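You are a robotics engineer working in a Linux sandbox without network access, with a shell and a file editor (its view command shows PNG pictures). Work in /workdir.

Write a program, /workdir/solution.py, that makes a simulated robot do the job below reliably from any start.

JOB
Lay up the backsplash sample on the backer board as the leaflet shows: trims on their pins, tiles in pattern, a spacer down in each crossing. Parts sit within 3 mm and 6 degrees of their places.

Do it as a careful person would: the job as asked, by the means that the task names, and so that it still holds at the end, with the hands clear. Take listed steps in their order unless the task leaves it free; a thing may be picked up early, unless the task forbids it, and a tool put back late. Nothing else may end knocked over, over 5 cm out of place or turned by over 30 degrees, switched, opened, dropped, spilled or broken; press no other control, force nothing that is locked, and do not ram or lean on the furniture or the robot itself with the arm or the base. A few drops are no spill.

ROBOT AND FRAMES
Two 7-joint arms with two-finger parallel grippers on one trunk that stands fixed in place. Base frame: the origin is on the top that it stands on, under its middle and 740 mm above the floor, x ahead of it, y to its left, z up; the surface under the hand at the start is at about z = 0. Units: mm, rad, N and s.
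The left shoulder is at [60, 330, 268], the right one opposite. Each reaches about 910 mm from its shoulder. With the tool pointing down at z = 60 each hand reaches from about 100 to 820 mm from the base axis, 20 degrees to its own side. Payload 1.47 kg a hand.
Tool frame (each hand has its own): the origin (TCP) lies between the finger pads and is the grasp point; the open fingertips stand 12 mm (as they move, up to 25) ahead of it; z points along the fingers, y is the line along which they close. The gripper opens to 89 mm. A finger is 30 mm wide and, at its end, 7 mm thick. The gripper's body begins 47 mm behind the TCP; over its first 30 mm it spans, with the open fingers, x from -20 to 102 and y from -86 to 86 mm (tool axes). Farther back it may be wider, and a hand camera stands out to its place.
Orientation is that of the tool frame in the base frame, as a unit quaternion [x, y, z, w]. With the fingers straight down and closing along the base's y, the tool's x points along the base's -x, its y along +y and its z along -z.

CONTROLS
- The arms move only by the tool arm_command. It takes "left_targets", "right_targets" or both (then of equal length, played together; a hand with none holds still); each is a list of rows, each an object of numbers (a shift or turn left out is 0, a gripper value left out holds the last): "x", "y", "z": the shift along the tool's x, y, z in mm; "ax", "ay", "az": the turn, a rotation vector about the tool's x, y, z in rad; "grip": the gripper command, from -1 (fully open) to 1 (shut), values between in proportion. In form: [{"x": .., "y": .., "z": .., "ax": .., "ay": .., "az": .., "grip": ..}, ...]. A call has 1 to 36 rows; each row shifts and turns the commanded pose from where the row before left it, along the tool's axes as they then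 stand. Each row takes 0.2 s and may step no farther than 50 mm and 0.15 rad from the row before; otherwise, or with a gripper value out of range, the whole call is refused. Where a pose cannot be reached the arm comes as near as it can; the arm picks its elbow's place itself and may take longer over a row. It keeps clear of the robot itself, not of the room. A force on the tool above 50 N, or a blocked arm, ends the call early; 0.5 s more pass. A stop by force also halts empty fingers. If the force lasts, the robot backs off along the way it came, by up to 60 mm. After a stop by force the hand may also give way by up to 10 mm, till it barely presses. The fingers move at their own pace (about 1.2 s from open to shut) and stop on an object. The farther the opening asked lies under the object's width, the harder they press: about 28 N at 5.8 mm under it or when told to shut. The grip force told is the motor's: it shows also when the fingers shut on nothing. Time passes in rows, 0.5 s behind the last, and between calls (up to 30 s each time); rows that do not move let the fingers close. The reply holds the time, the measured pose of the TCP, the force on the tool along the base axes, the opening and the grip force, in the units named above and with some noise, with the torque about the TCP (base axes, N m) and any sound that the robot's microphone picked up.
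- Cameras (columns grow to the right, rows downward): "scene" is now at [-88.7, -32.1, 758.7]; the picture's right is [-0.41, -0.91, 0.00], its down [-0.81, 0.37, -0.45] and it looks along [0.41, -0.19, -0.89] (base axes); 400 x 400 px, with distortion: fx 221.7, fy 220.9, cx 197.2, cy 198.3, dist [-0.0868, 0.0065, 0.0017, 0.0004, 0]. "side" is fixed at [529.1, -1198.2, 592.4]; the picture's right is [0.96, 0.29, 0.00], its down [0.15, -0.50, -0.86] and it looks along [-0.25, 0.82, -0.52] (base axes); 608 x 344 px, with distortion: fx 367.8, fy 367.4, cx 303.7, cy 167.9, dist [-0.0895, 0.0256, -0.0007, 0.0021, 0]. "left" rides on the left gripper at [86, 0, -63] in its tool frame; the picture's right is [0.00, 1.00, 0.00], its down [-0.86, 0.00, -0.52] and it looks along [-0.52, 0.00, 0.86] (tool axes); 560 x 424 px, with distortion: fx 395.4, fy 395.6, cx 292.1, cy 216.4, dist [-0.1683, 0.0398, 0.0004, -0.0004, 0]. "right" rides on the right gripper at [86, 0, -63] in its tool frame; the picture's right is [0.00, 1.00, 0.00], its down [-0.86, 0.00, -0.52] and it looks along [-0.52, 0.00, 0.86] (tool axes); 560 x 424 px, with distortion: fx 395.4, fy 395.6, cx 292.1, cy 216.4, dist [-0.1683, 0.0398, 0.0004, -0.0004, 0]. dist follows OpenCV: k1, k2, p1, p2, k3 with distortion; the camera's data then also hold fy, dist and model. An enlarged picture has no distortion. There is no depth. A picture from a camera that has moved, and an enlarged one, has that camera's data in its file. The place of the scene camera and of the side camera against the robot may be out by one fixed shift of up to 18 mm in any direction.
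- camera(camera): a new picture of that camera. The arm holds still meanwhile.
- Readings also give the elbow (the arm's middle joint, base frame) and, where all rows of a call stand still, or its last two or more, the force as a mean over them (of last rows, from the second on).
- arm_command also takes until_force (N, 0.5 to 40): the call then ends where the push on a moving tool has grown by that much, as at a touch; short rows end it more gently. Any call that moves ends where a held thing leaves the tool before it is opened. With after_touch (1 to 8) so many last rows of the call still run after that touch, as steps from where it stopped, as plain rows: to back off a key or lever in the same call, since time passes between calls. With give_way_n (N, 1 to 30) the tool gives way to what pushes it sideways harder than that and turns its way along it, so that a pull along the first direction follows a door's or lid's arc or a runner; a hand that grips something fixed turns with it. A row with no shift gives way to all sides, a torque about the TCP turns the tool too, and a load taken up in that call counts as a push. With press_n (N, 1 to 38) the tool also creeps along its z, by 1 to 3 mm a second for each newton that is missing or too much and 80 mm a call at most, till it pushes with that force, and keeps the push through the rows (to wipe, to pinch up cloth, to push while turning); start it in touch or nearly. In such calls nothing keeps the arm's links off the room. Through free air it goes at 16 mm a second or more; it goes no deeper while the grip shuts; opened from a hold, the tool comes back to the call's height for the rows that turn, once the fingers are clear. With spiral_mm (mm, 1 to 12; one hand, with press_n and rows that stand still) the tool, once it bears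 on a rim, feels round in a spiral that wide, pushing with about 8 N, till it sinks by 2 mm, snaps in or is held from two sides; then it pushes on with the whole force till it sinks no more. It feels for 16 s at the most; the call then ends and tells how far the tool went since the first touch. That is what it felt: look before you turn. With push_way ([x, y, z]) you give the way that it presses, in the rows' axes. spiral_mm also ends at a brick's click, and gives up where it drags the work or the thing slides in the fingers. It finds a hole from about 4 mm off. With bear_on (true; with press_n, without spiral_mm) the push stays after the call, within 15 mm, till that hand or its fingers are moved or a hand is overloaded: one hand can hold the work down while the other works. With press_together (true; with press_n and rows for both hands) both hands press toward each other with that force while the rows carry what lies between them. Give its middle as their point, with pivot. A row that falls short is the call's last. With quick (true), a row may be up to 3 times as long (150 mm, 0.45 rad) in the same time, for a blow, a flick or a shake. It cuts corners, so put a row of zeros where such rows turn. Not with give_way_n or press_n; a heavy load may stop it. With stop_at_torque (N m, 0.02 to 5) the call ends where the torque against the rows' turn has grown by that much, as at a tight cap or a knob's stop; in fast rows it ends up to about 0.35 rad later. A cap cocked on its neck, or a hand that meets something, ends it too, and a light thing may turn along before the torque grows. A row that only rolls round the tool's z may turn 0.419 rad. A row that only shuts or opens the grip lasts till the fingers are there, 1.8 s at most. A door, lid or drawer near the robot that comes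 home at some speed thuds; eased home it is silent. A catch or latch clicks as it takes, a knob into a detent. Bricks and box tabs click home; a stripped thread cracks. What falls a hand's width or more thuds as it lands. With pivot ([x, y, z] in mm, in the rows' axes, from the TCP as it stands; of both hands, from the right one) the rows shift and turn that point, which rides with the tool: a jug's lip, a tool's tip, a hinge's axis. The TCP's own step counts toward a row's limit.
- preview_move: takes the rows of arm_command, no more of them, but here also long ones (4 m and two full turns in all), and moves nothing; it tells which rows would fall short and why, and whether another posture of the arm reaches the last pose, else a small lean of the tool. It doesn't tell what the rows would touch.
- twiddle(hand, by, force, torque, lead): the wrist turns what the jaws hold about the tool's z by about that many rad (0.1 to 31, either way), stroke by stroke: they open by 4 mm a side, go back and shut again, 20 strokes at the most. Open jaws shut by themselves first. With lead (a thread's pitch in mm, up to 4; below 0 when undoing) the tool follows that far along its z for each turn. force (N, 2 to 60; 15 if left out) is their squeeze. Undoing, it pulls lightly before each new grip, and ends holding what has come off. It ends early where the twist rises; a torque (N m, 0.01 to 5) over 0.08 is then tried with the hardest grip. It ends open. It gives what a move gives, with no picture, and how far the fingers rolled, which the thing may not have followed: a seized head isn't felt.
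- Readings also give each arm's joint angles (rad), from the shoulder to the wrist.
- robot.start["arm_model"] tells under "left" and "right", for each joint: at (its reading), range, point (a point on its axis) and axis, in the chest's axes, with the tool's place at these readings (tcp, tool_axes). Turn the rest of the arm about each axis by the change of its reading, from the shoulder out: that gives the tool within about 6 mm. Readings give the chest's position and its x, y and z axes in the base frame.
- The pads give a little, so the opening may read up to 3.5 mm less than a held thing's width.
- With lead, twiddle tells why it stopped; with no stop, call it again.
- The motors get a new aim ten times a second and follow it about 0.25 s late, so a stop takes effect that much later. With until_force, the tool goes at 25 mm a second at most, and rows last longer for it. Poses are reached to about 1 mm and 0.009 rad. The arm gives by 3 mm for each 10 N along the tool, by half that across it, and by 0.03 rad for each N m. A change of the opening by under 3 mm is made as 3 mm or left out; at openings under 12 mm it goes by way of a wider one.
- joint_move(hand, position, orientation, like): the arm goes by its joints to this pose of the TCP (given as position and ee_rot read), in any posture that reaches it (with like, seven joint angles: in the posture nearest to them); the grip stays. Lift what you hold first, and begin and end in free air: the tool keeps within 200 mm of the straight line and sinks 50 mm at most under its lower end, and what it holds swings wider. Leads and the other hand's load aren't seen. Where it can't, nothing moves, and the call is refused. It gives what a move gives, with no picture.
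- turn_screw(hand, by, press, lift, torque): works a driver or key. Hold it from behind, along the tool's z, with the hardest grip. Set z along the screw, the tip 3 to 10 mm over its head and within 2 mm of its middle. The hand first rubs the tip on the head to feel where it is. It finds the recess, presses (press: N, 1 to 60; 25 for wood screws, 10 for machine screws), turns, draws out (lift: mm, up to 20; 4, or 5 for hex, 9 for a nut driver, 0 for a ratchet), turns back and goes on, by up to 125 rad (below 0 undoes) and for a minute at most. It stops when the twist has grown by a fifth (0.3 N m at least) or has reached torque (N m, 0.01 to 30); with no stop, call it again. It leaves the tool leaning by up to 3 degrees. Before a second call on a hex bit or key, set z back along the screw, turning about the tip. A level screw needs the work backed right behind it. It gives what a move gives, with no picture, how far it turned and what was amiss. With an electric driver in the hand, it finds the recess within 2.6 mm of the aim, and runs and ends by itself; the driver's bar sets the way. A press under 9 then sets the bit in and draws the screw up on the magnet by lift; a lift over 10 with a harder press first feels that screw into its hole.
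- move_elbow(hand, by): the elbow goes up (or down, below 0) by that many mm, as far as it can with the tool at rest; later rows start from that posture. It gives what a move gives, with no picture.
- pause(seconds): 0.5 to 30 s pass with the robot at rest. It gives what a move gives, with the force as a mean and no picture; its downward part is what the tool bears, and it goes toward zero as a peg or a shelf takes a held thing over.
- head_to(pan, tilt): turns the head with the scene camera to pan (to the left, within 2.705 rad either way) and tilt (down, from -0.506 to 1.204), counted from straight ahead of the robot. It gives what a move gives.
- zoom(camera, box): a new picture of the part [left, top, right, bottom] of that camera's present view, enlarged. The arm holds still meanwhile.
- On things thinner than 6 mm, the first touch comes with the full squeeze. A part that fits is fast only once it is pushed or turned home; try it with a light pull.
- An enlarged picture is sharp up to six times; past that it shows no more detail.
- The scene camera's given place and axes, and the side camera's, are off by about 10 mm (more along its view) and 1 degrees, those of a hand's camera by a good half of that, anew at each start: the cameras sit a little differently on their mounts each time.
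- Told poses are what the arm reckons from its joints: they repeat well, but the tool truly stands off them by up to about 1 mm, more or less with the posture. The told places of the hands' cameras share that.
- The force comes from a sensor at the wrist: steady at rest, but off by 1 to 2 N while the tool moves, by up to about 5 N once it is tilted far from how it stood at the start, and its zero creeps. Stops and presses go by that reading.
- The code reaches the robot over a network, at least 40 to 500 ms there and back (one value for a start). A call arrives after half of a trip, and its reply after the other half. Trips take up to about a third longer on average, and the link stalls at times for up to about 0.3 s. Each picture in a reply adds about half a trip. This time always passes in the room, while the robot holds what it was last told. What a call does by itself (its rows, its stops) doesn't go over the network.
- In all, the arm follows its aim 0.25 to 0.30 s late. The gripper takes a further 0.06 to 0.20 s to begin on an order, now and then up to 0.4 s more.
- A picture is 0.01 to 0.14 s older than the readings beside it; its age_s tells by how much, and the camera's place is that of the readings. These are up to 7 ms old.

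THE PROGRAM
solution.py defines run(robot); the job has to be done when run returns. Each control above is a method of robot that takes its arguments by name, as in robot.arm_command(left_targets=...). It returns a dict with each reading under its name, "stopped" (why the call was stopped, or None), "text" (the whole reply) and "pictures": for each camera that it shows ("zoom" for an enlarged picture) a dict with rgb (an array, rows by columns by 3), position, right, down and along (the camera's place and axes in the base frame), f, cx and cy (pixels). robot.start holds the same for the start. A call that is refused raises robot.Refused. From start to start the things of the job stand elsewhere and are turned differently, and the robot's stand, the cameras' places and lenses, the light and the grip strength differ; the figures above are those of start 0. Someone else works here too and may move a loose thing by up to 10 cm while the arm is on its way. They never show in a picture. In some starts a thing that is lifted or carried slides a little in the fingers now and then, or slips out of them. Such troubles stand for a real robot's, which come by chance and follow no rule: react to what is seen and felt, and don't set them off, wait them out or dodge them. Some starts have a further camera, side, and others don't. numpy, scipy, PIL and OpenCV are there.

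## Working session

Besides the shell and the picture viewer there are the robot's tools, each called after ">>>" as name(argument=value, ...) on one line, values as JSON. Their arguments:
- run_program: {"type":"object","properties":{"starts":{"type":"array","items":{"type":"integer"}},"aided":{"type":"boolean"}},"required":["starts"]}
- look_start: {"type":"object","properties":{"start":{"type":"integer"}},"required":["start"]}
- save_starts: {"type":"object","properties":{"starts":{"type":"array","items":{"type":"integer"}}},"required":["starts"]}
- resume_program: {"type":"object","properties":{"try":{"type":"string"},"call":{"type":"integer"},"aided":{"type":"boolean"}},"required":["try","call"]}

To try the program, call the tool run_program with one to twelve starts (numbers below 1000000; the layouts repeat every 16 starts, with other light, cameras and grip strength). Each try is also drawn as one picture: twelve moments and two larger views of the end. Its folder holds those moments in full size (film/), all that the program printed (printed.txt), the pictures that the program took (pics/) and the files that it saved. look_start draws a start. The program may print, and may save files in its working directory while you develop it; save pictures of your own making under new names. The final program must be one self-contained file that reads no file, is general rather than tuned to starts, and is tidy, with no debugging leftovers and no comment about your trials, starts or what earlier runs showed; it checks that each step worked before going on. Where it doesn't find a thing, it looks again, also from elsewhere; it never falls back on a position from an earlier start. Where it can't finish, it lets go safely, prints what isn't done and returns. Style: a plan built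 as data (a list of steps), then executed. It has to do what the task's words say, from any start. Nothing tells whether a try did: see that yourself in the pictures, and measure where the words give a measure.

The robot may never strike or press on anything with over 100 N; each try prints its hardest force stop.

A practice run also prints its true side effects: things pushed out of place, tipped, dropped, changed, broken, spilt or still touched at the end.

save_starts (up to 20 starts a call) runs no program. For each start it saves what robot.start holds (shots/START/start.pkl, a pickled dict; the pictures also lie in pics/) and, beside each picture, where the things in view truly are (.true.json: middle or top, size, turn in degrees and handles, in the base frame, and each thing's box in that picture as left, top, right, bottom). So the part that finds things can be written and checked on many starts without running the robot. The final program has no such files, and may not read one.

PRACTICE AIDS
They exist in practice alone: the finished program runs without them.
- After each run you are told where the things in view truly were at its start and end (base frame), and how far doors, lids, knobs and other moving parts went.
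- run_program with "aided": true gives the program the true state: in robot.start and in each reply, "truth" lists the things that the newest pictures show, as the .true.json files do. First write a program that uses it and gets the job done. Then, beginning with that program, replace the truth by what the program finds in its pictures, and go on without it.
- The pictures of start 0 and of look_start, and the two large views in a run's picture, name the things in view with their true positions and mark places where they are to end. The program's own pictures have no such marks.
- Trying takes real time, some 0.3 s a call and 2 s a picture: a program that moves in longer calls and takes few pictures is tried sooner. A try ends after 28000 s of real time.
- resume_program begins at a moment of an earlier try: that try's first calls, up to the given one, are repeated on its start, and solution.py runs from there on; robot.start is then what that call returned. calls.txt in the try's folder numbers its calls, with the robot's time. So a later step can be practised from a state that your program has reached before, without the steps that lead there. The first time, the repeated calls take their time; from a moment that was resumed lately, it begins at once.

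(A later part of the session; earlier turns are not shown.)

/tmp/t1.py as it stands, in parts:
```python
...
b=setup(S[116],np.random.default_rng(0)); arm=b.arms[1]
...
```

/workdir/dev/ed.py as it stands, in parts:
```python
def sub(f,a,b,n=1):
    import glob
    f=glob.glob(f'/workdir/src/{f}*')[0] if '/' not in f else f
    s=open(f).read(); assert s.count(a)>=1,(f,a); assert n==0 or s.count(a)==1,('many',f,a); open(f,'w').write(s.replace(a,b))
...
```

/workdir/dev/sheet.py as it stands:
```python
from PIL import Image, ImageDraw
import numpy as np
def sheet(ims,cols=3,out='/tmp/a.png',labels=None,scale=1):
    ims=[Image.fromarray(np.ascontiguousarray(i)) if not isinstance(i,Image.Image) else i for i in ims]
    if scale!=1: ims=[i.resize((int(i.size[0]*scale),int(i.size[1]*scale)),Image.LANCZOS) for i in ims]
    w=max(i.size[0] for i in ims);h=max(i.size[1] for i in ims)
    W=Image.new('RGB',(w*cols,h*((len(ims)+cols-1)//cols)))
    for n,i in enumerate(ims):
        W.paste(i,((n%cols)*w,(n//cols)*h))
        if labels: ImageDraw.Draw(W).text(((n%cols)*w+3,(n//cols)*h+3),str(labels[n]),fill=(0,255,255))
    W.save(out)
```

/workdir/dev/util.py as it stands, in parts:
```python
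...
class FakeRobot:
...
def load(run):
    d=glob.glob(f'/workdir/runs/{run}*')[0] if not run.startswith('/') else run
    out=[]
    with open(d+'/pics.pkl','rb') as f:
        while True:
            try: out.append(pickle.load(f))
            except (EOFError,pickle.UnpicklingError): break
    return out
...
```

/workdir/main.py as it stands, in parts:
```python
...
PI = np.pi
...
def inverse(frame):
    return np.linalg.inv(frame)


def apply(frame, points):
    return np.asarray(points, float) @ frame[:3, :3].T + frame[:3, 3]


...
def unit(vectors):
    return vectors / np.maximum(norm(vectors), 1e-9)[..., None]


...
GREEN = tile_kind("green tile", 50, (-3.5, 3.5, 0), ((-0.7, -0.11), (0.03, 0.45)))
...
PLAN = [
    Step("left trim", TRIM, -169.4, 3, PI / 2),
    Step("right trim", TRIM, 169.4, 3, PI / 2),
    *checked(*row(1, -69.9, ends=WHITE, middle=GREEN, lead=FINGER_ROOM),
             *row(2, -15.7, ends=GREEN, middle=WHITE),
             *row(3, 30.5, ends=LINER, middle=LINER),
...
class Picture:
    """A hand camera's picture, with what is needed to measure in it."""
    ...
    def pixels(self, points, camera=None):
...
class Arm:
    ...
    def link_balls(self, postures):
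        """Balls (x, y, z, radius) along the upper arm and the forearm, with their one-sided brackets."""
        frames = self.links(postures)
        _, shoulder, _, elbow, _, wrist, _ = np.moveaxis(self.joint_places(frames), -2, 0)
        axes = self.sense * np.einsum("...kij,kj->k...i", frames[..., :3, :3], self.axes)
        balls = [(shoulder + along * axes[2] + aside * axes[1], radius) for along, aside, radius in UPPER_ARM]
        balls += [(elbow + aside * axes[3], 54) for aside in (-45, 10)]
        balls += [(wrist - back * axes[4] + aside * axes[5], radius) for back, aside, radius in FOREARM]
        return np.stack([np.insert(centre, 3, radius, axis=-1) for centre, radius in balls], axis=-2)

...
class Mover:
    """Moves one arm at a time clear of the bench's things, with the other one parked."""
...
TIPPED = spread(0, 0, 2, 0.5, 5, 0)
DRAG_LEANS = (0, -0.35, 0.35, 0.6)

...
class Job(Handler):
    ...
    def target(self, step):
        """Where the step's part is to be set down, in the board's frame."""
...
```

```bash
cd /workdir && cat src/p3_vision.py; cat dev/job.py dev/hook.py dev/util.py dev/links.py dev/build.py
```

```text
# -------------------------------------------------------------------------------------- vision

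def spread(x, y, z, roll, pitch, yaw):
    """How far a guessed pose may be out, in mm and degrees."""
    return np.array([x, y, z, *np.radians([roll, pitch, yaw])])


def settle(errors, spreads, scale):
    """Robust least squares for changes that are expected to be within spreads of zero."""
    change = np.zeros(len(spreads))
    steps = np.eye(len(spreads)) * 1e-3
    for _ in range(4):
        now = errors(change * spreads)
        slope = np.array([errors((change + step) * spreads) - now for step in steps]).T * 1e3
        move = np.zeros(len(spreads))
        for _ in range(4):
            weighted = slope.T / (1 + ((now + slope @ move) / scale) ** 2) ** 2
            move = -np.linalg.solve(weighted @ slope + np.eye(len(spreads)), weighted @ now + change)
        change += move
        if np.abs(slope @ move).max(initial=0) < 0.5:
            break
    return change * spreads


def strongest(profiles, is_line, offsets, expected, reaches, least):
    """Where each profile falls (or, for a line, peaks) most within reach; not a number if nowhere."""
    response = np.where(is_line[:, None], -gaussian_filter1d(profiles, 2.2, order=2) * 20,
                        -gaussian_filter1d(profiles, 2.0, order=1) * 7)
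    before, peak, after = response[:, :-2], response[:, 1:-1], response[:, 2:]
    distance = np.abs(offsets[1:-1] - np.reshape(expected, (-1, 1))) / reaches[:, None]
    merit = np.minimum(peak, 1.2) * (1 - 0.4 * distance)
    merit *= (peak > least) & (peak >= before) & (peak > after) & (distance <= 1)
    best = np.arange(len(merit)), merit.argmax(axis=1)
    bend = np.minimum(before[best] - 2 * peak[best] + after[best], -1e-9)
    return np.where(merit[best] > 0, offsets[1:-1][best[1]] + 0.25 * (before[best] - after[best]) / bend, np.nan)


@dataclass
class Match:
    """The marks of a sketch that were found in a picture."""
    points: np.ndarray
    pixels: np.ndarray
    normals: np.ndarray
    in_view: int


@dataclass
class Fit:
    at: np.ndarray
    match: Match
    hits: int
    pinning: int                # the hits that would tell of a shift in the way that shows least

    @property
    def support(self):
        return self.hits / max(self.match.in_view, 1)

    @property
    def merit(self):
        return 2 * self.hits - self.match.in_view


class Picture:
    """A hand camera's picture, with what is needed to measure in it."""

    def __init__(self, shot, arm):
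        self.arm = arm
        self.rgb = shot["rgb"]
        self.told = frame_of(shot["position"], [shot["right"], shot["down"], shot["along"]])
        self.focal = np.array([shot["f"], shot.get("fy", shot["f"])])
        self.centre = np.array([shot["cx"], shot["cy"]])
        self.lens = shot.get("dist", np.zeros(5))
        self.tool = arm.tool
        self.fingers = [finger.at(arm.tool) for finger in finger_shapes(arm.opening)]
        self.logs = np.log(self.rgb.astype(np.float32) + 3)

    @property
    def camera(self):
        return self.told @ self.arm.mount

    @property
    def eye(self):
        return self.camera[:3, 3]

    def pixels(self, points, camera=None):
        local = apply(inverse(self.camera if camera is None else camera), points)
        depth = np.maximum(local[..., 2], 1e-3)
        x, y = np.clip(local[..., 0] / depth, -1.3, 1.3), np.clip(local[..., 1] / depth, -1.3, 1.3)
        k1, k2, p1, p2, k3 = self.lens
        r2 = x * x + y * y
        gain = 1 + r2 * (k1 + r2 * (k2 + r2 * k3))
        bent = [x * gain + 2 * p1 * x * y + p2 * (r2 + 2 * x * x),
                y * gain + 2 * p2 * x * y + p1 * (r2 + 2 * y * y)]
        return np.stack(bent, axis=-1) * self.focal + self.centre

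    def shows(self, points, solids=()):
        pixels, eye = self.pixels(points), self.eye
        shown = ((pixels > 4) & (pixels < np.array(self.rgb.shape[1::-1]) - 5)).all(axis=-1)
        for solid in (*self.fingers, *solids):
            shown[shown] = ~solid.hides(eye, points[shown])
        return shown

    def sample(self, pixels):
        pixels = pixels.astype(np.float32)
        return cv2.remap(self.logs, pixels[..., 0], pixels[..., 1], cv2.INTER_LINEAR,
                         borderMode=cv2.BORDER_REPLICATE)

    def tones(self, points):
        """The logarithms of the colours at the points, counted from the board's grey."""
        return self.sample(self.pixels(points)[None])[0] - self.arm.grey

    def match(self, model, at, reach, solids):
        """Look for the model's visible marks within reach of where they are expected."""
        marks, eye = placed_sketch(at, model.sketch), self.eye
        facing = np.einsum("nfk,nk->nf", marks[:, 2:4], eye - marks[:, 0]) > 0
        keep = facing[:, 0] != facing[:, 1]
        keep[keep] = self.shows(marks[keep, 0], solids)
        for body in model.bodies:
            keep[keep] = ~body.at(at).hides(eye, marks[keep, 0])
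        if not keep.any():
            return Match(np.zeros((0, 3)), np.zeros((0, 2)), np.zeros((0, 2)), 0)
        points, ways, first, second, tints = marks[keep].transpose(1, 0, 2)
        is_line = norm(first + second) < 1e-6
        outward = unit(np.cross(ways, points - eye))
        outward *= np.where(((first + second) * outward).sum(axis=1) < 0, -1, 1)[:, None]
        pixels = self.pixels(points)
        along = unit(self.pixels(points + 0.1 * ways) - pixels)
        normals = along[:, ::-1] * (-1, 1)
        per_mm = ((self.pixels(points + 0.1 * outward) - pixels) * normals).sum(axis=1) * 10
        normals *= np.sign(per_mm)[:, None]
        reaches = np.clip(reach * np.abs(per_mm), 1.5, 40)
        offsets = np.arange(-np.ceil(reaches.max()) - 4, np.ceil(reaches.max()) + 4.1, 0.5)
        across = pixels[:, None] + normals[:, None] * offsets[:, None]
        slide = along[:, None] * np.where(is_line, 1.6, 0.5)[:, None, None]
        colours = np.mean([self.sample(across + k * slide) for k in range(-2, 3)], axis=0)
        # Edges are picked in the logarithms, which do not mind the light, and placed in plain colours,
        # where blur favours neither side.
        rough = strongest(np.einsum("nsk,nk->ns", colours, tints), is_line, offsets, 0, reaches, 0.28)
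        rows = np.flatnonzero(np.isfinite(rough))
        middle = colours[rows, np.searchsorted(offsets, rough[rows])]
        plain = np.einsum("nsk,nk->ns", np.exp(colours[rows] - middle[:, None]), tints[rows])
        fine = strongest(plain, is_line[rows], offsets, rough[rows], np.full(len(rows), 2.0), 0.1)
        found = pixels[rows] + normals[rows] * np.where(np.isfinite(fine), fine, rough[rows])[:, None]
        return Match(model.sketch[keep, 0][rows], found, normals[rows], len(points))

    def errors(self, match, at, camera=None):
        return ((self.pixels(apply(at, match.points), camera) - match.pixels) * match.normals).sum(axis=1)

    def fit(self, model, guess, spreads, reach, solids=(), pivot=None):
        """The pose near the guess at which the model agrees best with the picture.

        The spreads hold in the axes of the pivot, which is the thing's own frame if left out.
        """
        pivot = guess if pivot is None else pivot
        rest = inverse(pivot) @ guess
        per_mm = self.focal[0] / norm(guess[:3, 3] - self.eye)
        at = guess
        for width in (reach, reach / 2, reach / 4, 1.0):
            match = self.match(model, at, max(width, 1.0), solids)
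            change = settle(lambda c: self.errors(match, pivot @ twist(c) @ rest),
                            spreads, max(1.2, width * per_mm))
            at = pivot @ twist(change) @ rest
        hit, *shifted = [np.abs(self.errors(match, at @ shift)) < max(1.4, 0.5 * per_mm)
                         for shift in (pose(), pose(x=3), pose(y=3))]
        return Fit(at, match, hit.sum(), min((hit & ~still).sum() for still in shifted))


def has_hue(tones, hue):
    (least_red, most_red), (least_yellow, most_yellow) = hue
    red, yellow = tones[..., 0] - tones[..., 1], tones[..., 1] - tones[..., 2]
    return (red > least_red) & (red < most_red) & (yellow > least_yellow) & (yellow < most_yellow)


class TopView:
    """A picture as seen from straight above, on the plane z, in cells of the given size."""

    def __init__(self, picture, z, cell, solids):
        eye, way = picture.eye, picture.camera[:3, 2]
        half = 1.15 * (eye[2] - z)
        middle = eye + way * (z - eye[2]) / way[2]
        steps = np.arange(-half, half, cell)
        self.cell = cell
        self.points = middle + np.stack(np.meshgrid(steps, steps, [0.0], indexing="ij"), axis=-1)[:, :, 0]
        self.valid = picture.shows(self.points, solids)
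        self.tones = cv2.GaussianBlur(picture.sample(picture.pixels(self.points)), (0, 0), 0.8)
        self.tones -= picture.arm.grey

    def scan(self, probes, tint, seeds, yaws, least):
        """Poses, best first, at which the tint falls between the probes' points, with their scores."""
        margin = int(norm(probes).max() / self.cell) + 2
        values = np.pad(np.where(self.valid, self.tones @ tint, np.nan), margin, constant_values=np.nan)
        stride, values = values.shape[1], values.ravel().astype(np.float32)
        cells = np.argwhere(seeds)
        cells = cells[cells.sum(axis=1) % 2 == 0]
        if not len(cells):
            return []
        starts = ((cells + margin) @ (stride, 1))[:, None]
        scores = []
        for yaw in yaws:
            offsets = np.rint(probes @ pose(yaw=yaw)[:2, :2].T / self.cell).astype(int) @ (stride, 1)
            fall = np.clip(values[starts + offsets[:, 0]] - values[starts + offsets[:, 1]], 0, 1)
            scores.append(np.where(np.isnan(fall), 0.15, fall).mean(axis=1))
        best_yaw, scores = np.argmax(scores, axis=0), np.max(scores, axis=0)
        points, found = self.points[cells[:, 0], cells[:, 1]], []
        while scores.max() > least:
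            best = scores.argmax()
            at = pose(*points[best, :2], 0, yaws[best_yaw[best]])
            found.append((at, scores[best]))
            scores[(np.abs(apply(inverse(at), points)[:, :2]) < np.abs(probes).max(axis=(0, 1))).all(axis=1)] = 0
        return found

    def guesses(self, kind):
        """Rough poses of the parts of a kind."""
        coloured = (has_hue(self.tones, kind.hue) & self.valid).astype(np.uint8)
        if kind.probes is not None:
            window = round(30 / self.cell)
            seeds = cv2.blur(coloured.astype(np.float32), (window, window)) > 0.3
            yaws = np.arange(0, PI, 3.6 / kind.body.half[0])
            return [at for at, _ in self.scan(kind.probes, kind.tint, seeds, yaws, 0.52)]
        count, labels = cv2.connectedComponents(coloured)
        blobs = [self.points[labels == label] for label in range(1, count)]
        return [pose(*blob.mean(axis=0)[:2]) for blob in blobs if 180 < len(blob) * self.cell ** 2 < 2200]


def _truth(j, kindname=None, near=None):
    t = _S['last'].get('truth')
    if not t or near is None: return ''
    b = [x for x in t if x['name'] != 'backer board']
    if not b: return ''
    x = min(b, key=lambda x: norm(np.array(x['centre'][:2]) - near[:2, 3]))
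    return f" TRUE {x['centre']} y{x['yaw']} t{x['tilt']}"
def _fit(f): return f"{f.hits}/{f.match.in_view} pin{f.pinning}"
_pf = Picture.fit
def _pf2(self, *a, **k):
    r = _pf(self, *a, **k); _S.setdefault('fits', []).append(r); _S['fits'] = _S['fits'][-50:]; return r
Picture.fit = _pf2
def _best(at): return next((_fit(f) for f in _S['fits'][::-1] if f.at is at), _fit(_S['fits'][-1]))
_wrap(Handler, 'in_hand', lambda s, r, pic: f"#{pic.n} hold {_p(s.held.hold)} {_best(r)}")
_wrap(Handler, 'pick_up', lambda s, r, route: f"{route.part.kind.name} {_p(route.part.at)} hold {_p(route.hold)} w {route.arm.opening}" + _truth(s, near=route.part.at))
_wrap(Job, 'line_up', lambda s, r, place: f"goal {_p(r)} from {_p(s.held.arm.tool)}")
_wrap(Arm, 'feel_down', lambda s, r, by, force: f"by {by:.1f} short {r:.1f}")
_wrap(Job, 'gauge', lambda s, r, pic, part, **k: f"#{pic.n} {part.kind.name} {_p(r[0])} {_fit(_S['fits'][-1])}" + _truth(s, near=part.at))
_wrap(Handler, 'move_aside', lambda s, r, *a: f"-> {r}")
_drag = Handler.drag
def _drag2(route):
    _log('drag', route.part.kind.name, (route.stops[2] - route.stops[1])[:2, 3] @ _S['job'].board[:2, :2], _p(route.stops[1])); _drag(route)
Handler.drag = staticmethod(_drag2)
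_wrap(Handler, 'drag_clear', lambda s, r, *a: f"-> {r}")
_wrap(Job, 'lay', lambda s, r, step: f"===== {step.name}: {_p(s.laid[step])} misfit {s.misfit(step, s.laid[step]):.2f}")
_wrap(Job, 'doubtful_steps', lambda s, r: f"DOUBT {[x.name for x in r]}")
_wrap(Bench, 'refind_board', lambda s, r: f"REFOUND {_p(s.board)}")
_wrap(Job, 'finish', lambda s, r, step, *a: f"----- {step.name}")
_wrap(Bench, 'measure', lambda s, r, pic, kind, guess, known: f"ODD #{pic.n} {r.kind.name} {_p(r.at)}" if r and (r.kind is FALLEN or tilt(r.at) > 0.02 or r.at[2, 3] > 1 and not known) else None)
_run = run
def run(robot):
    try: _run(_Robot(robot))
    except Exception: _log(_tb.format_exc()); print(_tb.format_exc()[-600:])
    print(_S['t'], _S['n'], 'cpu %.0f' % _time.process_time(), 'setbacks', open('log.txt').read().count('SETBACK'))


# ---- development hooks (not part of the final program)
import pickle as _pickle, time as _time, traceback as _tb, functools as _ft
np.set_printoptions(precision=2, suppress=True, linewidth=220)
_LOG = open('log.txt', 'w', buffering=1)
_S = dict(t=0, n=0, job=None, calls=0)
def _log(*a):
    print(f"[{_S['t']:6.1f} c{_S['calls']}]", *a, file=_LOG)
def _p(T):
    if T is None: return 'None'
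    u = np.degrees(untwist(inverse(level(T)) @ T @ (FINGERS_DOWN if T[2, 2] < 0 else np.eye(4)))[3:5])
    return f"({T[0,3]:.1f},{T[1,3]:.1f},{T[2,3]:.1f} y{np.degrees(heading(T)):.1f}" + (f" tilt{u[0]:.1f},{u[1]:.1f})" if np.abs(u).max() > 0.45 else ")")
class _Robot:
    def __init__(s, r): s._r = r; s.start = r.start; s.Refused = r.Refused
    def __getattr__(s, name):
        f = getattr(s._r, name)
        def call(**kw):
            _S['calls'] += 1
            try: r = f(**kw)
            except s.Refused as e:
                _log('REFUSED', name, str(e)[:250]); raise
            _S['t'] = r.get('t', _S['t'])
            if name == 'preview_move':
                if 'fall short' in r['text']: _log('PREVIEW', r['text'][:400].replace('\n', ' '))
            elif name in ('camera', 'zoom'): _S['last'] = r
            else:
                h = kw.get('hand') or ('left' if 'left_targets' in kw else 'right')
                T = frame_of(r[h + '_position'], Rotation.from_quat(r[h + '_ee_rot']).as_matrix().T)
                extra = {k: v for k, v in kw.items() if k in ('until_force', 'press_n', 'spiral_mm')}
                if name == 'joint_move': extra = 'dq %.2f' % np.abs(np.array(kw['like']) - r[h + '_joint angles']).max()
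                snd = [l for l in r['text'].split('\n') if any(w in l.lower() for w in ('sound', 'thud', 'click', 'crack', 'heard'))]
                _log('   .', name[:5], h[0], len(kw.get(h + '_targets', [])), _p(T), 'w', r[h + '_width'], 'F', r[h + '_ft_force'], 'q', np.round(r[h + '_joint angles'], 2).tolist(), extra or '', ('STOP ' + str(r['stopped'])) if r['stopped'] else '', snd or '')
            return r
        return call
def _wrap(cls, name, show):
    f = getattr(cls, name)
    @_ft.wraps(f)
    def g(self, *a, **k):
        t = _time.process_time()
        r = f(self, *a, **k)
        try:
            m = show(self, r, *a, **k)
            if m is not None: _log(name, m, '[cpu %.2f]' % (_time.process_time() - t))
        except Exception as e: _log(name, 'logfail', repr(e))
        return r
    setattr(cls, name, g)
def _save_picture(arm, pic):
    _S['n'] += 1; pic.n = _S['n']; j = _S['job']
    shot = dict(_S['last']['pictures'][arm.side]); ok, png = cv2.imencode('.png', shot.pop('rgb'))
    state = dict(n=pic.n, t=_S['t'], side=arm.side, shot=shot, png=png, tool=arm.tool, opening=arm.opening, mount=arm.mount, grey=arm.grey, armboard=arm.board, angles=arm.angles,
                 board=j.board, leaflet=j.leaflet, loose=[(p.kind.name, p.at, p.seen_from) for p in j.loose], laid={s.name: a for s, a in j.laid.items()}, truth=_S['last'].get('truth'), worktop=j.worktop and j.worktop.points)
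    with open('pics.pkl', 'ab') as f: _pickle.dump(state, f)
    return f"#{pic.n} {arm.side}"
_wrap(Arm, 'picture', _save_picture)
_wrap(Bench, 'spot_board', lambda s, r, pic: f"#{pic.n} {_p(r[0])} {r[1]:.2f}")
_wrap(Bench, 'fit_board', lambda s, r, pic, guess, *a, **k: f"#{pic.n} hits {r.hits}/{r.match.in_view} pin{r.pinning} d {untwist(inverse(pic.tool) @ r.at @ inverse(guess) @ pic.tool) * (1, 1, 1, 57.3, 57.3, 57.3)}")
_wrap(Bench, 'calibrate', lambda s, r, arm, views: f"{arm.side} {untwist(arm.mount) * (1, 1, 1, 57.3, 57.3, 57.3)} board {_p(arm.board)} res {[round(float(np.median(np.abs(p.errors(m, arm.board)))), 2) for p, m in views]}")
_wrap(Bench, 'find_leaflet', lambda s, r, pics: _p(inverse(s.board) @ s.leaflet))
_wrap(Bench, 'note', lambda s, r, pic, w=None: (f'wanted {_p(w.at)} ' if w else '') + f"#{pic.n} " + ' '.join(f"{k.name[:5]}:{sum(p.kind is k for p in s.loose)}" for k in KINDS))
_wrap(Bench, 'survey', lambda s, r: '\n' + '\n'.join(f"        {p.kind.name} {_p(p.at)} from {p.seen_from:.0f}" for p in s.loose))
_wrap(Mover, 'enter', lambda s, r, routes: f"{len(routes)} routes -> " + (f"{r.arm.side} cost {r.cost:.1f} " + ' '.join(_p(t) for t in r.stops) if r else 'NONE'))
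_wrap(Mover, 'travel', lambda s, r, arm, q, goal: None if r else f"FAILED {arm.side} {_p(goal)} {q}")
_init = Bench.__init__
def _init2(self, robot):
    _S['job'] = self; _init(self, robot)
Bench.__init__ = _init2
_sb = Setback.__init__
def _sb2(self, *a):
    _sb(self, *a); _log('SETBACK', *a)
Setback.__init__ = _sb2
import sys,pickle,time,json,glob; sys.path[:0]=['/workdir','/workdir/dev']
from main import *
import main
from sheet import sheet
np.set_printoptions(precision=2,suppress=True,linewidth=220)
def P(T):
    if T is None: return 'None'
    return f"({T[0,3]:.1f},{T[1,3]:.1f},{T[2,3]:.1f} y{np.degrees(heading(T)):.1f})"
class FakeRobot:
    def __init__(s,n): s.start=pickle.load(open(f'/workdir/shots/{n}/start.pkl','rb'))
def draw(pic,items,scale=1.0,base=None):
    im=cv2.resize(pic.rgb,None,fx=scale,fy=scale,interpolation=cv2.INTER_CUBIC) if base is None else base
    for it,col in items:
        if isinstance(it,Solid):
            sk=outline(it,(0,0,0),2); f=np.einsum('nfk,nk->nf',sk[:,2:4],pic.eye-sk[:,0])>0
            px=pic.pixels(sk[f[:,0]!=f[:,1],0])
        elif isinstance(it,Fit):
            for p in it.match.pixels: cv2.circle(im,tuple(np.rint(((p+.5)*scale-.5)*4).astype(int)),3,(255,255,0),-1,cv2.LINE_AA,2)
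            px=pic.pixels(apply(it.at,it.match.points))
        else: px=pic.pixels(it)
        for p in px: cv2.circle(im,tuple(np.rint(((p+.5)*scale-.5)*4).astype(int)),3,col,-1,cv2.LINE_AA,2)
    return im
def load(run):
    d=glob.glob(f'/workdir/runs/{run}*')[0] if not run.startswith('/') else run
    out=[]
    with open(d+'/pics.pkl','rb') as f:
        while True:
            try: out.append(pickle.load(f))
            except (EOFError,pickle.UnpicklingError): break
    return out
def restore(s,cls=None,calib=None):
    b=(cls or getattr(main,'Job',Bench))(FakeRobot(0))
    arm=b.arms[s['side']=='right']
    c=calib or s
    arm.tool,arm.opening,arm.mount,arm.grey,arm.board=s['tool'],s['opening'],c['mount'],c['grey'],c['armboard']
    arm.aim=arm.tool; arm.angles=s['angles']
    b.board,b.leaflet=c['board'],c['leaflet']
    if b.leaflet is not None: b.tall+=[CARD.at(b.leaflet),CARD_FOOT.at(b.leaflet)]
    if b.board is not None:
        b.cells=apply(b.board,lattice(np.arange(-600,601,40),np.arange(-440,441,40),(0,))); b.is_table=np.zeros(len(b.cells),bool)
    K={k.name:k for k in (*KINDS,FALLEN)}; S={t.name:t for t in PLAN}
    S.update({f'row {t.name[-1]}, {t.name[:-9]}':t for t in PLAN})
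    b.loose=[Part(K[n],at,d) for n,at,d in s['loose']]; b.laid={S[n]:at for n,at in s['laid'].items()}
    if s.get('worktop') is not None: b.add_to_worktop(s['worktop'])
    elif b.leaflet is not None:
        b.add_to_worktop(b.board_points(b.board))
        for p in b.loose: b.add_to_worktop(apply(p.at,p.kind.footprint(0)))
    b.active=arm
    pic=Picture(dict(s['shot'],rgb=cv2.imdecode(s['png'],1)),arm); pic.n=s['n']
    return b,pic
import sys; sys.path.insert(0,'/workdir/dev')
from util import *
ims=[]
for a in sys.argv[1:]:
    n,cam=a.split(':'); R=FakeRobot(int(n)); m=Mover(R); shot=R.start['pictures'][cam]
    pic=Picture(shot,m.arms[0]); k=700/shot['rgb'].shape[0]
    im=cv2.resize(pic.rgb,None,fx=k,fy=k,interpolation=cv2.INTER_CUBIC)
    for arm in m.arms:
        for *c,r in arm.link_balls(arm.angles):
            c=np.array(c); w=unit(c-pic.eye); u=unit(np.cross(w,(0,0,1.))); v=np.cross(w,u); t=np.linspace(0,2*PI,40)[:,None]
            pts=c+r*(np.cos(t)*u+np.sin(t)*v)
            if apply(inverse(pic.camera),pts)[:,2].min()>60: cv2.polylines(im,[np.rint(pic.pixels(pts)*k).astype(np.int32)],False,(255,0,255),1,cv2.LINE_AA)
        t=np.linspace(0,2*PI,40)
        cv2.polylines(im,[np.rint(pic.pixels(np.c_[arm.base[0]+63*np.cos(t),arm.base[1]+63*np.sin(t),0*t+5])*k).astype(np.int32)],False,(0,255,255),1,cv2.LINE_AA)
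    ims.append(im)
cv2.imwrite('/tmp/v.png',np.hstack(ims)[...,::-1])
import glob,sys
src=''.join(open(f).read() for f in sorted(glob.glob('/workdir/src/p*.py')))
open('/workdir/main.py','w').write(src)
if len(sys.argv)>1 and sys.argv[1]=='final': open('/workdir/solution.py','w').write(src)
elif len(sys.argv)>1: open('/workdir/solution.py','w').write(src+''.join(open(f'/workdir/dev/{h}.py').read() for h in sys.argv[1:]))
```

```bash
cd /workdir && export OMP_NUM_THREADS=1 && python3 dev/build.py hook job && cat dev/elbow.py && ls runs/019_start10 && cat > dev/links2.py <<'EOF'
import sys; sys.path.insert(0,'/workdir/dev')
from util import *
V=pickle.load(open('/workdir/runs/019_start10/views.pkl','rb'))
R=FakeRobot(10); m=Mover(R); arm=m.arms[1]
ims=[]
for i in map(int,sys.argv[1:]):
    cam,shot,q=V[i]; q=np.array(q)
    pic=Picture(shot,m.arms[0]); k=3
    im=cv2.resize(pic.rgb,None,fx=k,fy=k,interpolation=cv2.INTER_CUBIC)
    B=arm.link_balls(q)
    for j,(*c,r) in enumerate(B):
        c=np.array(c); w=unit(c-pic.eye); u=unit(np.cross(w,(0,0,1.))); v=np.cross(w,u); t=np.linspace(0,2*PI,40)[:,None]
        pts=c+r*(np.cos(t)*u+np.sin(t)*v)
        if apply(inverse(pic.camera),pts)[:,2].min()>60: cv2.polylines(im,[np.rint(pic.pixels(pts)*k).astype(np.int32)],False,(255,255,0) if j in (9,10) else (255,0,255),1,cv2.LINE_AA)
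    c=np.rint(pic.pixels(B[10,:3])*k).astype(int)
    im=cv2.copyMakeBorder(im,300,300,300,300,cv2.BORDER_CONSTANT)
    c=np.clip(c,0,np.array(im.shape[1::-1])-600)
    ims.append(im[c[1]:c[1]+600,c[0]:c[0]+600]); print(i,cam,q,B[10])
rows=[np.hstack(ims[i:i+2]) for i in range(0,len(ims),2)]
cv2.imwrite('/tmp/v.png',np.vstack(rows)[...,::-1])
EOF
python3 dev/links2.py 0 2 4 6
```

```text
def run(robot):
    import pickle
    m = Mover(robot); arm = m.arms[1]; out = []
    for each in m.arms: each.follow([at_height(each.aim, SAFE_HEIGHT)])
    m.park(m.arms[0])
    for r, be, pan, tl in ((570, -0.1, -0.6, 0.9), (570, -0.9, -1.0, 0.85), (450, -0.1, -0.7, 0.7), (570, 0.5, -0.4, 0.9)):
        g = arm.polar_pose(r, be, 355, be); print(m.travel(arm, arm.posture(g, 0.0), g))
        robot.head_to(pan=pan, tilt=tl)
        for cam in ('scene', 'side'):
            out.append((cam, robot.camera(camera=cam)['pictures'][cam], arm.angles))
    pickle.dump(out, open('views.pkl', 'wb'))
calls.txt
film
film.png
pics
printed.txt
solution.py
views.pkl
0 scene [-0.08  0.36 -0.02  1.21  0.01  1.57 -0.01] [ 211.49 -333.96  524.27   54.  ]
2 scene [-0.88  0.36 -0.02  1.21  0.01  1.58 -0.01] [ 163.47 -442.18  523.67   54.  ]
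4 scene [-0.26 -0.09  0.15  1.78  0.01  1.46 -0.01] [  86.51 -318.86  564.41   54.  ]
6 scene [ 0.49  0.36  0.02  1.21 -0.01  1.58  0.  ] [ 189.25 -248.9   523.66   54.  ]
```

View /tmp/v.png

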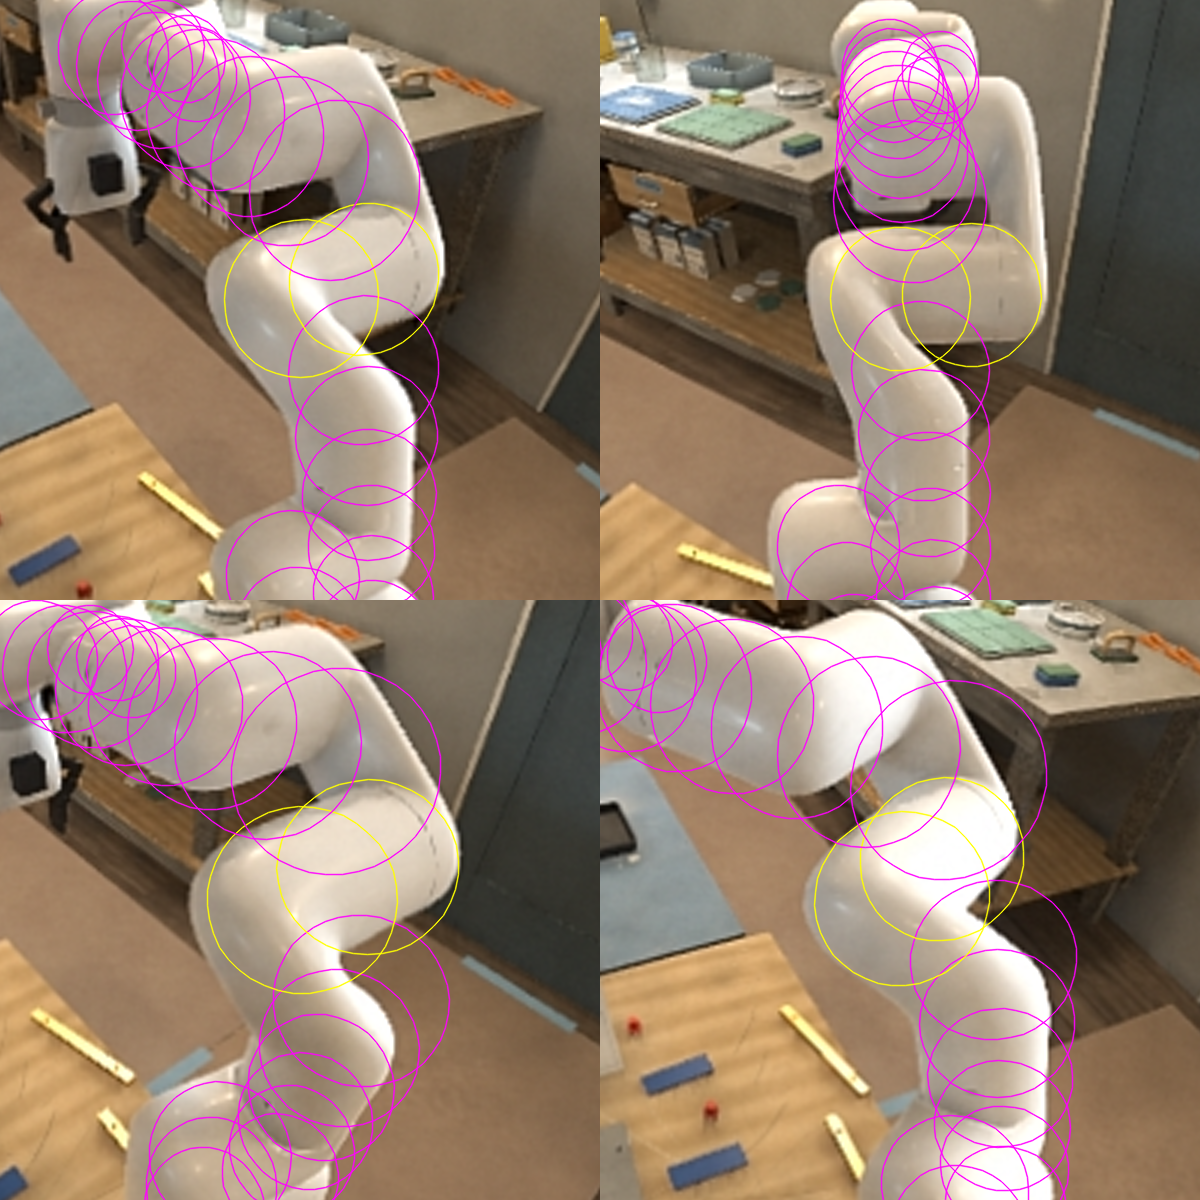

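```bash
cd /workdir && cat /tmp/t1.py; cat dev/sim.py; cat dev/S; cat dev/ed.py; cat dev/fallen.py
```

```text
import sys; sys.path.insert(0,'/workdir/dev')
from sim import *
S={s['n']:s for s in load('017_start213')}
b=setup(S[116],np.random.default_rng(0)); arm=b.arms[1]
part=[p for p in b.loose if p.at[0,3]>850][0]
for lean in (0.5,0.6,0.75):
  for al in (0,37):
    touch,c=b.touches(part,{al},(lean,))[-1]
    T=part.at@touch; q=arm.posture(T,0.0)
    print(P(T),lean,q)
    if q is None: continue
    L=arm.link_balls(q)
    for s in b.tall[2:3]: print((s.distance(L[:,:3])-L[:,3]-10).round())
b.loose=[p for p in b.loose if not b.on_board(p)]
for kind in (WHITE,GREEN):
    t=time.time(); LOG.clear()
    try: b.fetch(kind,b.board@PLAN[12+(kind is GREEN)].place)
    except Setback as e: print(e)
    b.held=None; print(LOG,time.time()-t)
"""Kinematic dry runs of fetch with perfect perception. usage: sim.py seed count [V]"""
import sys,os; sys.path.insert(0,'/workdir/dev')
from util import *
LOG=[]
def fake_swing(self,angles,goal):
    self.angles=np.array(angles); self.aim=self.tool=goal; return True
def fake_follow(self,stops,step=42.0,opening=None,**k):
    path=[self.aim]
    for s in stops: path+=between(path[-1],s,30,0.14)
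    q=self.track(path[1:],self.angles)
    if opening is not None: self.opening=opening
    if q is None: LOG.append('follow-fail '+P(stops[-1])); return False
    self.angles=q[-1]; self.aim=self.tool=stops[-1]; return True
Arm.swing=fake_swing; Arm.follow=fake_follow; Arm.reaches=lambda s,l:True; Arm.picture=lambda s:None
def so(s,o): s.opening=o
Arm.set_opening=so
def fd(s,by,force,slowly=3):
    s.follow([raised(s.aim,-min(by,{12:7}.get(by,by)))]); return 0
Arm.feel_down=fd
class Sim(Job):
    def note(s,pic,wanted=None):
        if wanted is not None:
            j=s.rng.normal(size=3)*(0.7,0.7,0.005)*s.jitter; wanted.at=pose(j[0],j[1])@wanted.at@pose(yaw=j[2])
    def pick_up(s,route):
        route.arm.go(route.stops[GRASP]); route.arm.opening=route.part.kind.width; s.loose.remove(route.part); s.held=route
        LOG.append(f"pick {route.arm.side[0]}{'F' if abs(route.arm.angles[4])>1.2 else ''} {P(route.stops[GRASP])}")
    def put_down(s,part,tool):
        s.held.arm.go(tool); s.let_go(part); LOG.append(f'down {P(part.at)}')
    def recover(s,step): s.empty_hand()
_d=Handler.drag
def drag(route):
    _d(route); LOG.append(f"drag {route.arm.side[0]} lean {np.degrees(tilt(route.stops[1])):.0f} to {P(route.part.at)}")
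Handler.drag=staticmethod(drag)
_t=Mover.travel
def travel(s,arm,q,goal):
    r=_t(s,arm,q,goal)
    if not r: LOG.append(f'travel-fail {P(arm.aim)}->{P(goal)}')
    return r
Mover.travel=travel
def states():
    f='/tmp/states.pkl'
    if not os.path.exists(f):
        out={}
        for d in sorted(glob.glob('/workdir/runs/*/pics.pkl')):
            run=d.split('/')[-2]; S=[s for s in load(run) if not s['laid']]
            S=[s for s in S if len(s['loose'])==20]
            if S: out[int(run.split('start')[1])%16]=S[-1]
        pickle.dump(out,open(f,'wb'))
    return pickle.load(open(f,'rb'))
def setup(st,rng):
    b,pic=restore(st,Sim); b.rng=rng; b.jitter=1
    for arm in b.arms:
        be=np.sign(arm.base[1])*np.radians(95); arm.rest=arm.angles=arm.posture(arm.polar_pose(400,be,400,be),0.0); arm.aim=arm.tool=arm.tool_at(arm.rest); arm.opening=60
    b.active=None; b.is_table[:]=(b.cells[:,0]>-60)&(b.off_worktop(b.cells)<0)
    return b
def hard(b,at):
    rs=[a.polar(at)[0] for a in b.arms]
    return min(rs)<215 or min(rs)>700 or HEAD_POST[0].distance(at[:3,3])<120 or b.screens()[-1].distance(at[:3,3])<70
def case(seed):
    rng=np.random.default_rng(seed); ST=states(); lay=list(ST)[rng.integers(len(ST))]; b=setup(ST[lay],rng)
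    for _ in range(500):
        part=b.loose[rng.integers(20)]; a=rng.uniform(0,2*PI); d=rng.uniform(0,100)
        at=pose(d*np.cos(a),d*np.sin(a))@part.at@pose(yaw=rng.uniform(-.6,.6))
        if seed>=10000: at=pose(rng.uniform(-20,200),rng.uniform(-520,520),0,rng.uniform(0,2*PI))
        pts=apply(at,part.kind.footprint(4,1))
        if (hard(b,at) or rng.random()<0.02) and pts[:,0].min()>-75 and min(s.distance(pts).min() for s in b.low_things(part)+[*HEAD_POST,b.screens()[-1]])>0 and min(norm(pts[:,:2]-x.base).min() for x in b.arms)>66: break
    part.at=at; b.add_to_worktop(apply(at,part.kind.footprint(0)))
    steps=[s for s in PLAN if s.kind is part.kind]; step=steps[-1]
    for s in PLAN[:PLAN.index(step)]:
        b.loose.remove([p for p in b.loose if p.kind is s.kind and p is not part][0]); b.laid[s]=s.place
    return lay,b,part,step
def attempt(seed):
    lay,b,part,step=case(seed); LOG.clear(); t=time.process_time(); head=f"{seed} L{lay} {part.kind.name} {P(part.at)} r{min(a.polar(part.at)[0] for a in b.arms):.0f}"; ok=False
    for k in range(4):
        b.variety=k//2*2.0
        try: b.fetch(step.kind,b.board@b.target(step)); ok=True; break
        except Setback as e:
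            LOG.append('SETBACK '+str(e)); b.empty_hand()
            if not any(p.kind is step.kind for p in b.loose): b.loose.append(part)
    if ok: b.held=None; ok=b.park(b.active) or LOG.append('NOPARK')
    return ok,head,time.process_time()-t
if __name__=='__main__':
    seeds=range(int(sys.argv[1]),int(sys.argv[2])) if len(sys.argv)==3 and ',' not in sys.argv[1] else [int(x) for x in sys.argv[1].split(',') if x]
    bad=[]; T=[]
    for seed in seeds:
        ok,head,t=attempt(seed); T.append(t)
        if not ok: bad.append(seed)
        if not ok or t>8 or os.environ.get('V') or any('SETB' in l or 'fail' in l for l in LOG): print('ok ' if ok else 'BAD',head,f'{t:.0f}s',' | '.join(LOG)[:int(os.environ.get('W',260))],flush=True)
    print('bad',len(bad),'of',len(T),','.join(map(str,bad)),'mean cpu %.1f'%np.mean(T))
#!/bin/bash
# S from to : run sim on two cores
m=$(( ($1+$2)/2 )); cd /workdir
(timeout ${T:-560} python3 dev/sim.py $1 $m > /tmp/s0.txt 2>&1 & timeout ${T:-560} python3 dev/sim.py $m $2 > /tmp/s1.txt 2>&1; wait); cat /tmp/s0.txt /tmp/s1.txt
def sub(f,a,b,n=1):
    import glob
    f=glob.glob(f'/workdir/src/{f}*')[0] if '/' not in f else f
    s=open(f).read(); assert s.count(a)>=1,(f,a); assert n==0 or s.count(a)==1,('many',f,a); open(f,'w').write(s.replace(a,b))
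def block(f,start,end,new):
    """replace from the text start up to (not including) the text end"""
    import glob
    f=glob.glob(f'/workdir/src/{f}*')[0] if '/' not in f else f
    s=open(f).read(); i=s.index(start); j=s.index(end,i+1) if end else len(s); open(f,'w').write(s[:i]+new+s[j:])


def _run(robot):
    job = Job(robot); job.survey(); rng = np.random.default_rng(int(job.board[0, 3] * 100))
    for n in range(4):
        try:
            parts = [p for p in job.loose if p.kind is SPACER]
            route = job.approach([parts[rng.integers(len(parts))]], lambda part: job.carry_routes(part))
            if route is None: continue
            job.pick_up(route); arm = route.arm
            arm.go(route.stops[LIFT]); _log('INJECT knock')
            arm.follow([at_height(arm.aim @ pitched(0.75), 42)])
            arm.set_opening(40); job.held = None
            arm.follow([route.stops[LIFT]]); job.withdraw(arm)
            job.search([SPACER], arm.tool[:3, 3])
            for k in range(3):
                try:
                    fallen = [p for p in job.loose if p.kind is FALLEN] or [job.loose[-1]]
                    if fallen[0].kind is SPACER:
                        job.approach(fallen, lambda part: job.carry_routes(part)); break
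                    if job.move_aside(fallen):
                        job.note(job.active.picture()); _log('RIGHTED?', job.loose[-1].kind.name)
                    else: job.drag_clear(fallen, 25)
                except Setback:
                    job.empty_hand(); job.search([SPACER], arm.tool[:3, 3])
        except Setback:
            job.empty_hand()
    job.stand_clear()
```

```bash
cd /workdir && export OMP_NUM_THREADS=1 && cat > /tmp/e.py <<'EOF'
import sys; sys.path.insert(0,'/workdir/dev')
from ed import *
sub('p4',"balls += [(elbow + aside * axes[3], 54) for aside in (-45, 10)]","balls += [(elbow + aside * axes[3], 48) for aside in (-66, -20, 28)]")
sub('p7',"DRAG_LEANS = (0, -0.35, 0.35, 0.6)","DRAG_LEANS = (0, -0.35, 0.35, 0.6, 0.75)")
sub('/tmp/t1.py',"b.board@PLAN[12+(kind is GREEN)].place","b.board@b.target(PLAN[12+(kind is GREEN)])")
EOF
python3 /tmp/e.py && python3 dev/build.py && cp /tmp/t1.py dev/t1.py && python3 /tmp/t1.py; python3 dev/links2.py 1 3 5 7
```

```text
(897.0,-227.6,38.4 y7.0) 0.5 None
(890.4,-191.2,38.4 y7.0) 0.5 None
(894.4,-227.9,37.9 y7.0) 0.6 [ 0.12  1.35 -0.    0.69  0.    0.51  0.  ]
[ 82.  42.  13.  13.  24.  35. 119.  89.  74. -33.   3.  44.  41.  21.  23.  29.  36.  42.  51.  63.  34.   3.   9.]
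(887.8,-191.5,37.9 y7.0) 0.6 [ 0.18  1.33 -0.04  0.71  0.    0.5   0.07]
[ 82.  44.  19.  21.  35.  49. 123.  94.  81. -17.  20.  60.  58.  45.  48.  53.  59.  64.  70.  80.  45.  23.  35.]
(890.6,-228.4,36.8 y7.0) 0.75 [ 0.12  1.24 -0.    0.98  0.    0.17  0.  ]
[ 82.  44.  19.  22.  37.  53. 119.  92.  80.  -4.  20.  59.   9.   2.  13.  24.  35.  46.  62.  83.   5. -22.  -1.]
(884.0,-192.0,36.8 y7.0) 0.75 [ 0.2   1.24 -0.06  1.    0.    0.16  0.08]
[ 82.  47.  25.  31.  48.  67. 124.  98.  88.   9.  38.  77.  28.  28.  38.  49.  60.  70.  83. 100.  13.   2.  25.]
no white tile can be brought to its place
[] 1.6198310852050781
['drag r lean 20 to (724.1,-127.1,-0.0 y45.0)', 'pick r (725.1,-126.9,24.1 y44.9)'] 1.130828619003296
1 side [-0.08  0.36 -0.02  1.21  0.01  1.57 -0.01] [ 208.32 -363.8   524.51   48.  ]
3 side [-0.88  0.36 -0.02  1.21  0.01  1.58 -0.01] [ 139.92 -460.77  523.89   48.  ]
5 side [-0.26 -0.09  0.15  1.78  0.01  1.46 -0.01] [  83.2  -348.68  564.82   48.  ]
7 side [ 0.49  0.36  0.02  1.21 -0.01  1.58  0.  ] [ 203.81 -275.13  523.44   48.  ]
```

View /tmp/v.png

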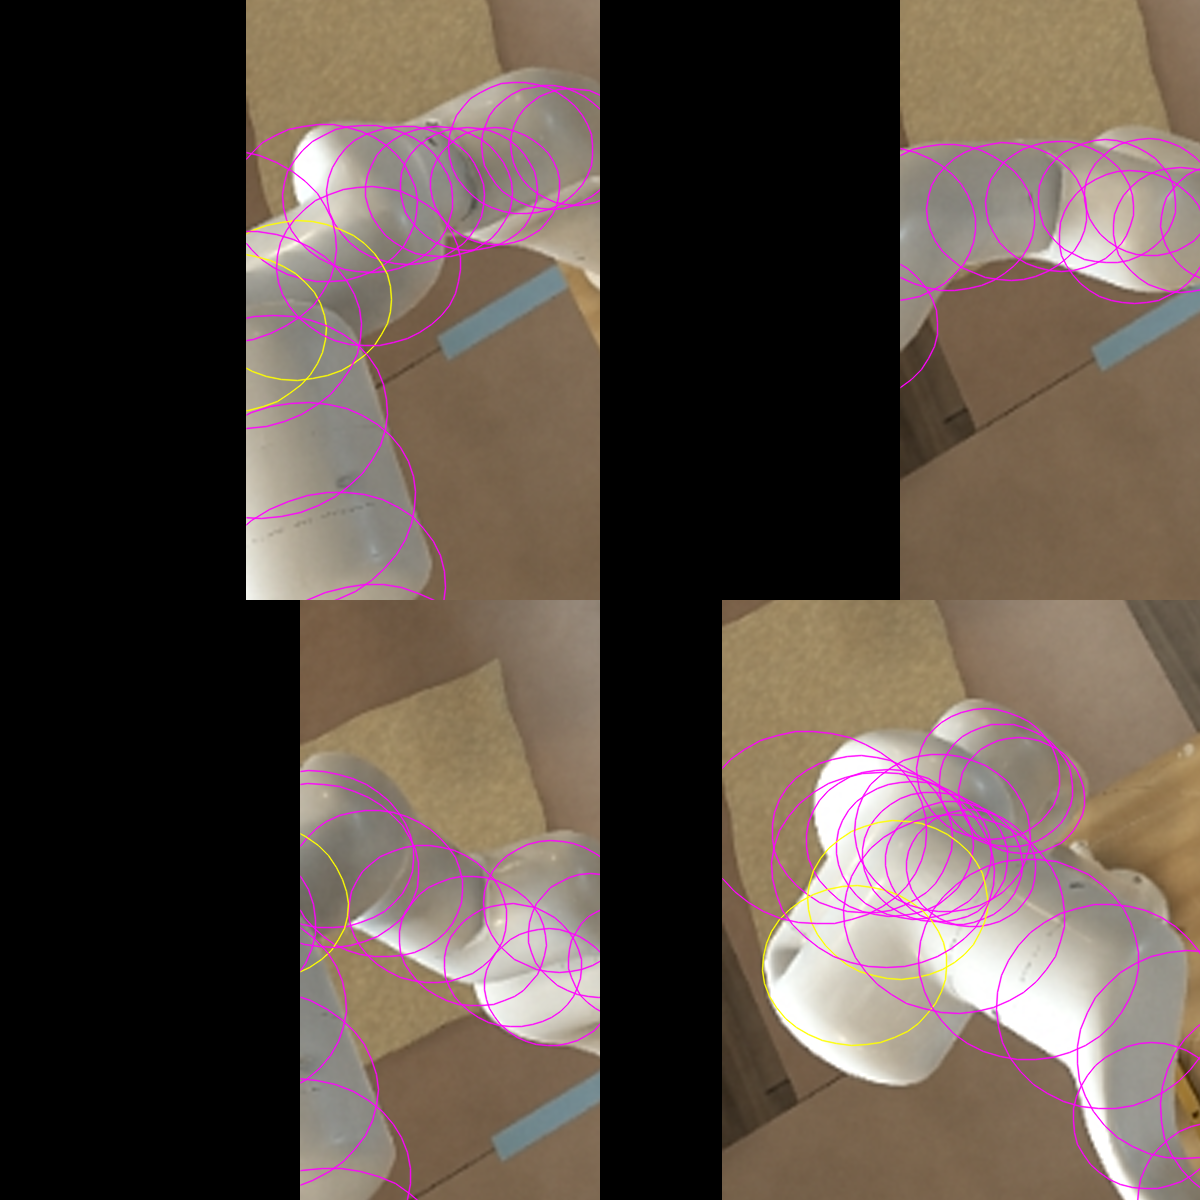

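```bash
cd /workdir && ls shots | tr '\n' ' '; ls shots/5/pics; python3 - <<'EOF'
import json,glob
seen={}
for f in glob.glob('/workdir/shots/5/pics/*.true.json'):
    d=json.load(open(f))
    for t in (d if isinstance(d,list) else d.get('things',d)):
        seen[(t['name'],tuple(t.get('centre',t.get('top',[]))))]=t
for k,t in sorted(seen.items()): print(k,t.get('yaw'))
EOF
```

```text
0 1 10 11 12 13 14 15 2 3 4 5 6 7 8 9 000_left.json
000_left.png
000_left.true.json
000_right.json
000_right.png
000_right.true.json
000_scene.json
000_scene.png
000_scene.true.json
000_side.json
000_side.png
000_side.true.json
('backer board', (422.0, -7.0, 11.0)) -179.0
('cross spacer', (589.0, -169.0, 14.0)) -179.0
('edge trim', (-4.0, 173.0, 6.0)) -34.0
('edge trim', (38.0, -215.0, 6.0)) -64.0
('liner tile', (94.0, -81.0, 5.0)) 164.0
('liner tile', (115.0, -2.0, 5.0)) -174.0
('liner tile', (166.0, 134.0, 5.0)) 180.0
('wall tile', (413.0, 208.0, 5.0)) 32.0
('wall tile', (680.0, -159.0, 5.0)) -177.0
('wall tile', (683.0, 36.0, 5.0)) -86.0
('wall tile', (687.0, -70.0, 5.0)) -165.0
('wall tile', (732.0, -273.0, 5.0)) -169.0
('wall tile', (743.0, 234.0, 5.0)) 151.0
('wall tile', (789.0, 85.0, 5.0)) -10.0
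('wall tile', (817.0, -91.0, 5.0)) -135.0
('wall tile', (900.0, -227.0, 5.0)) -79.0
```

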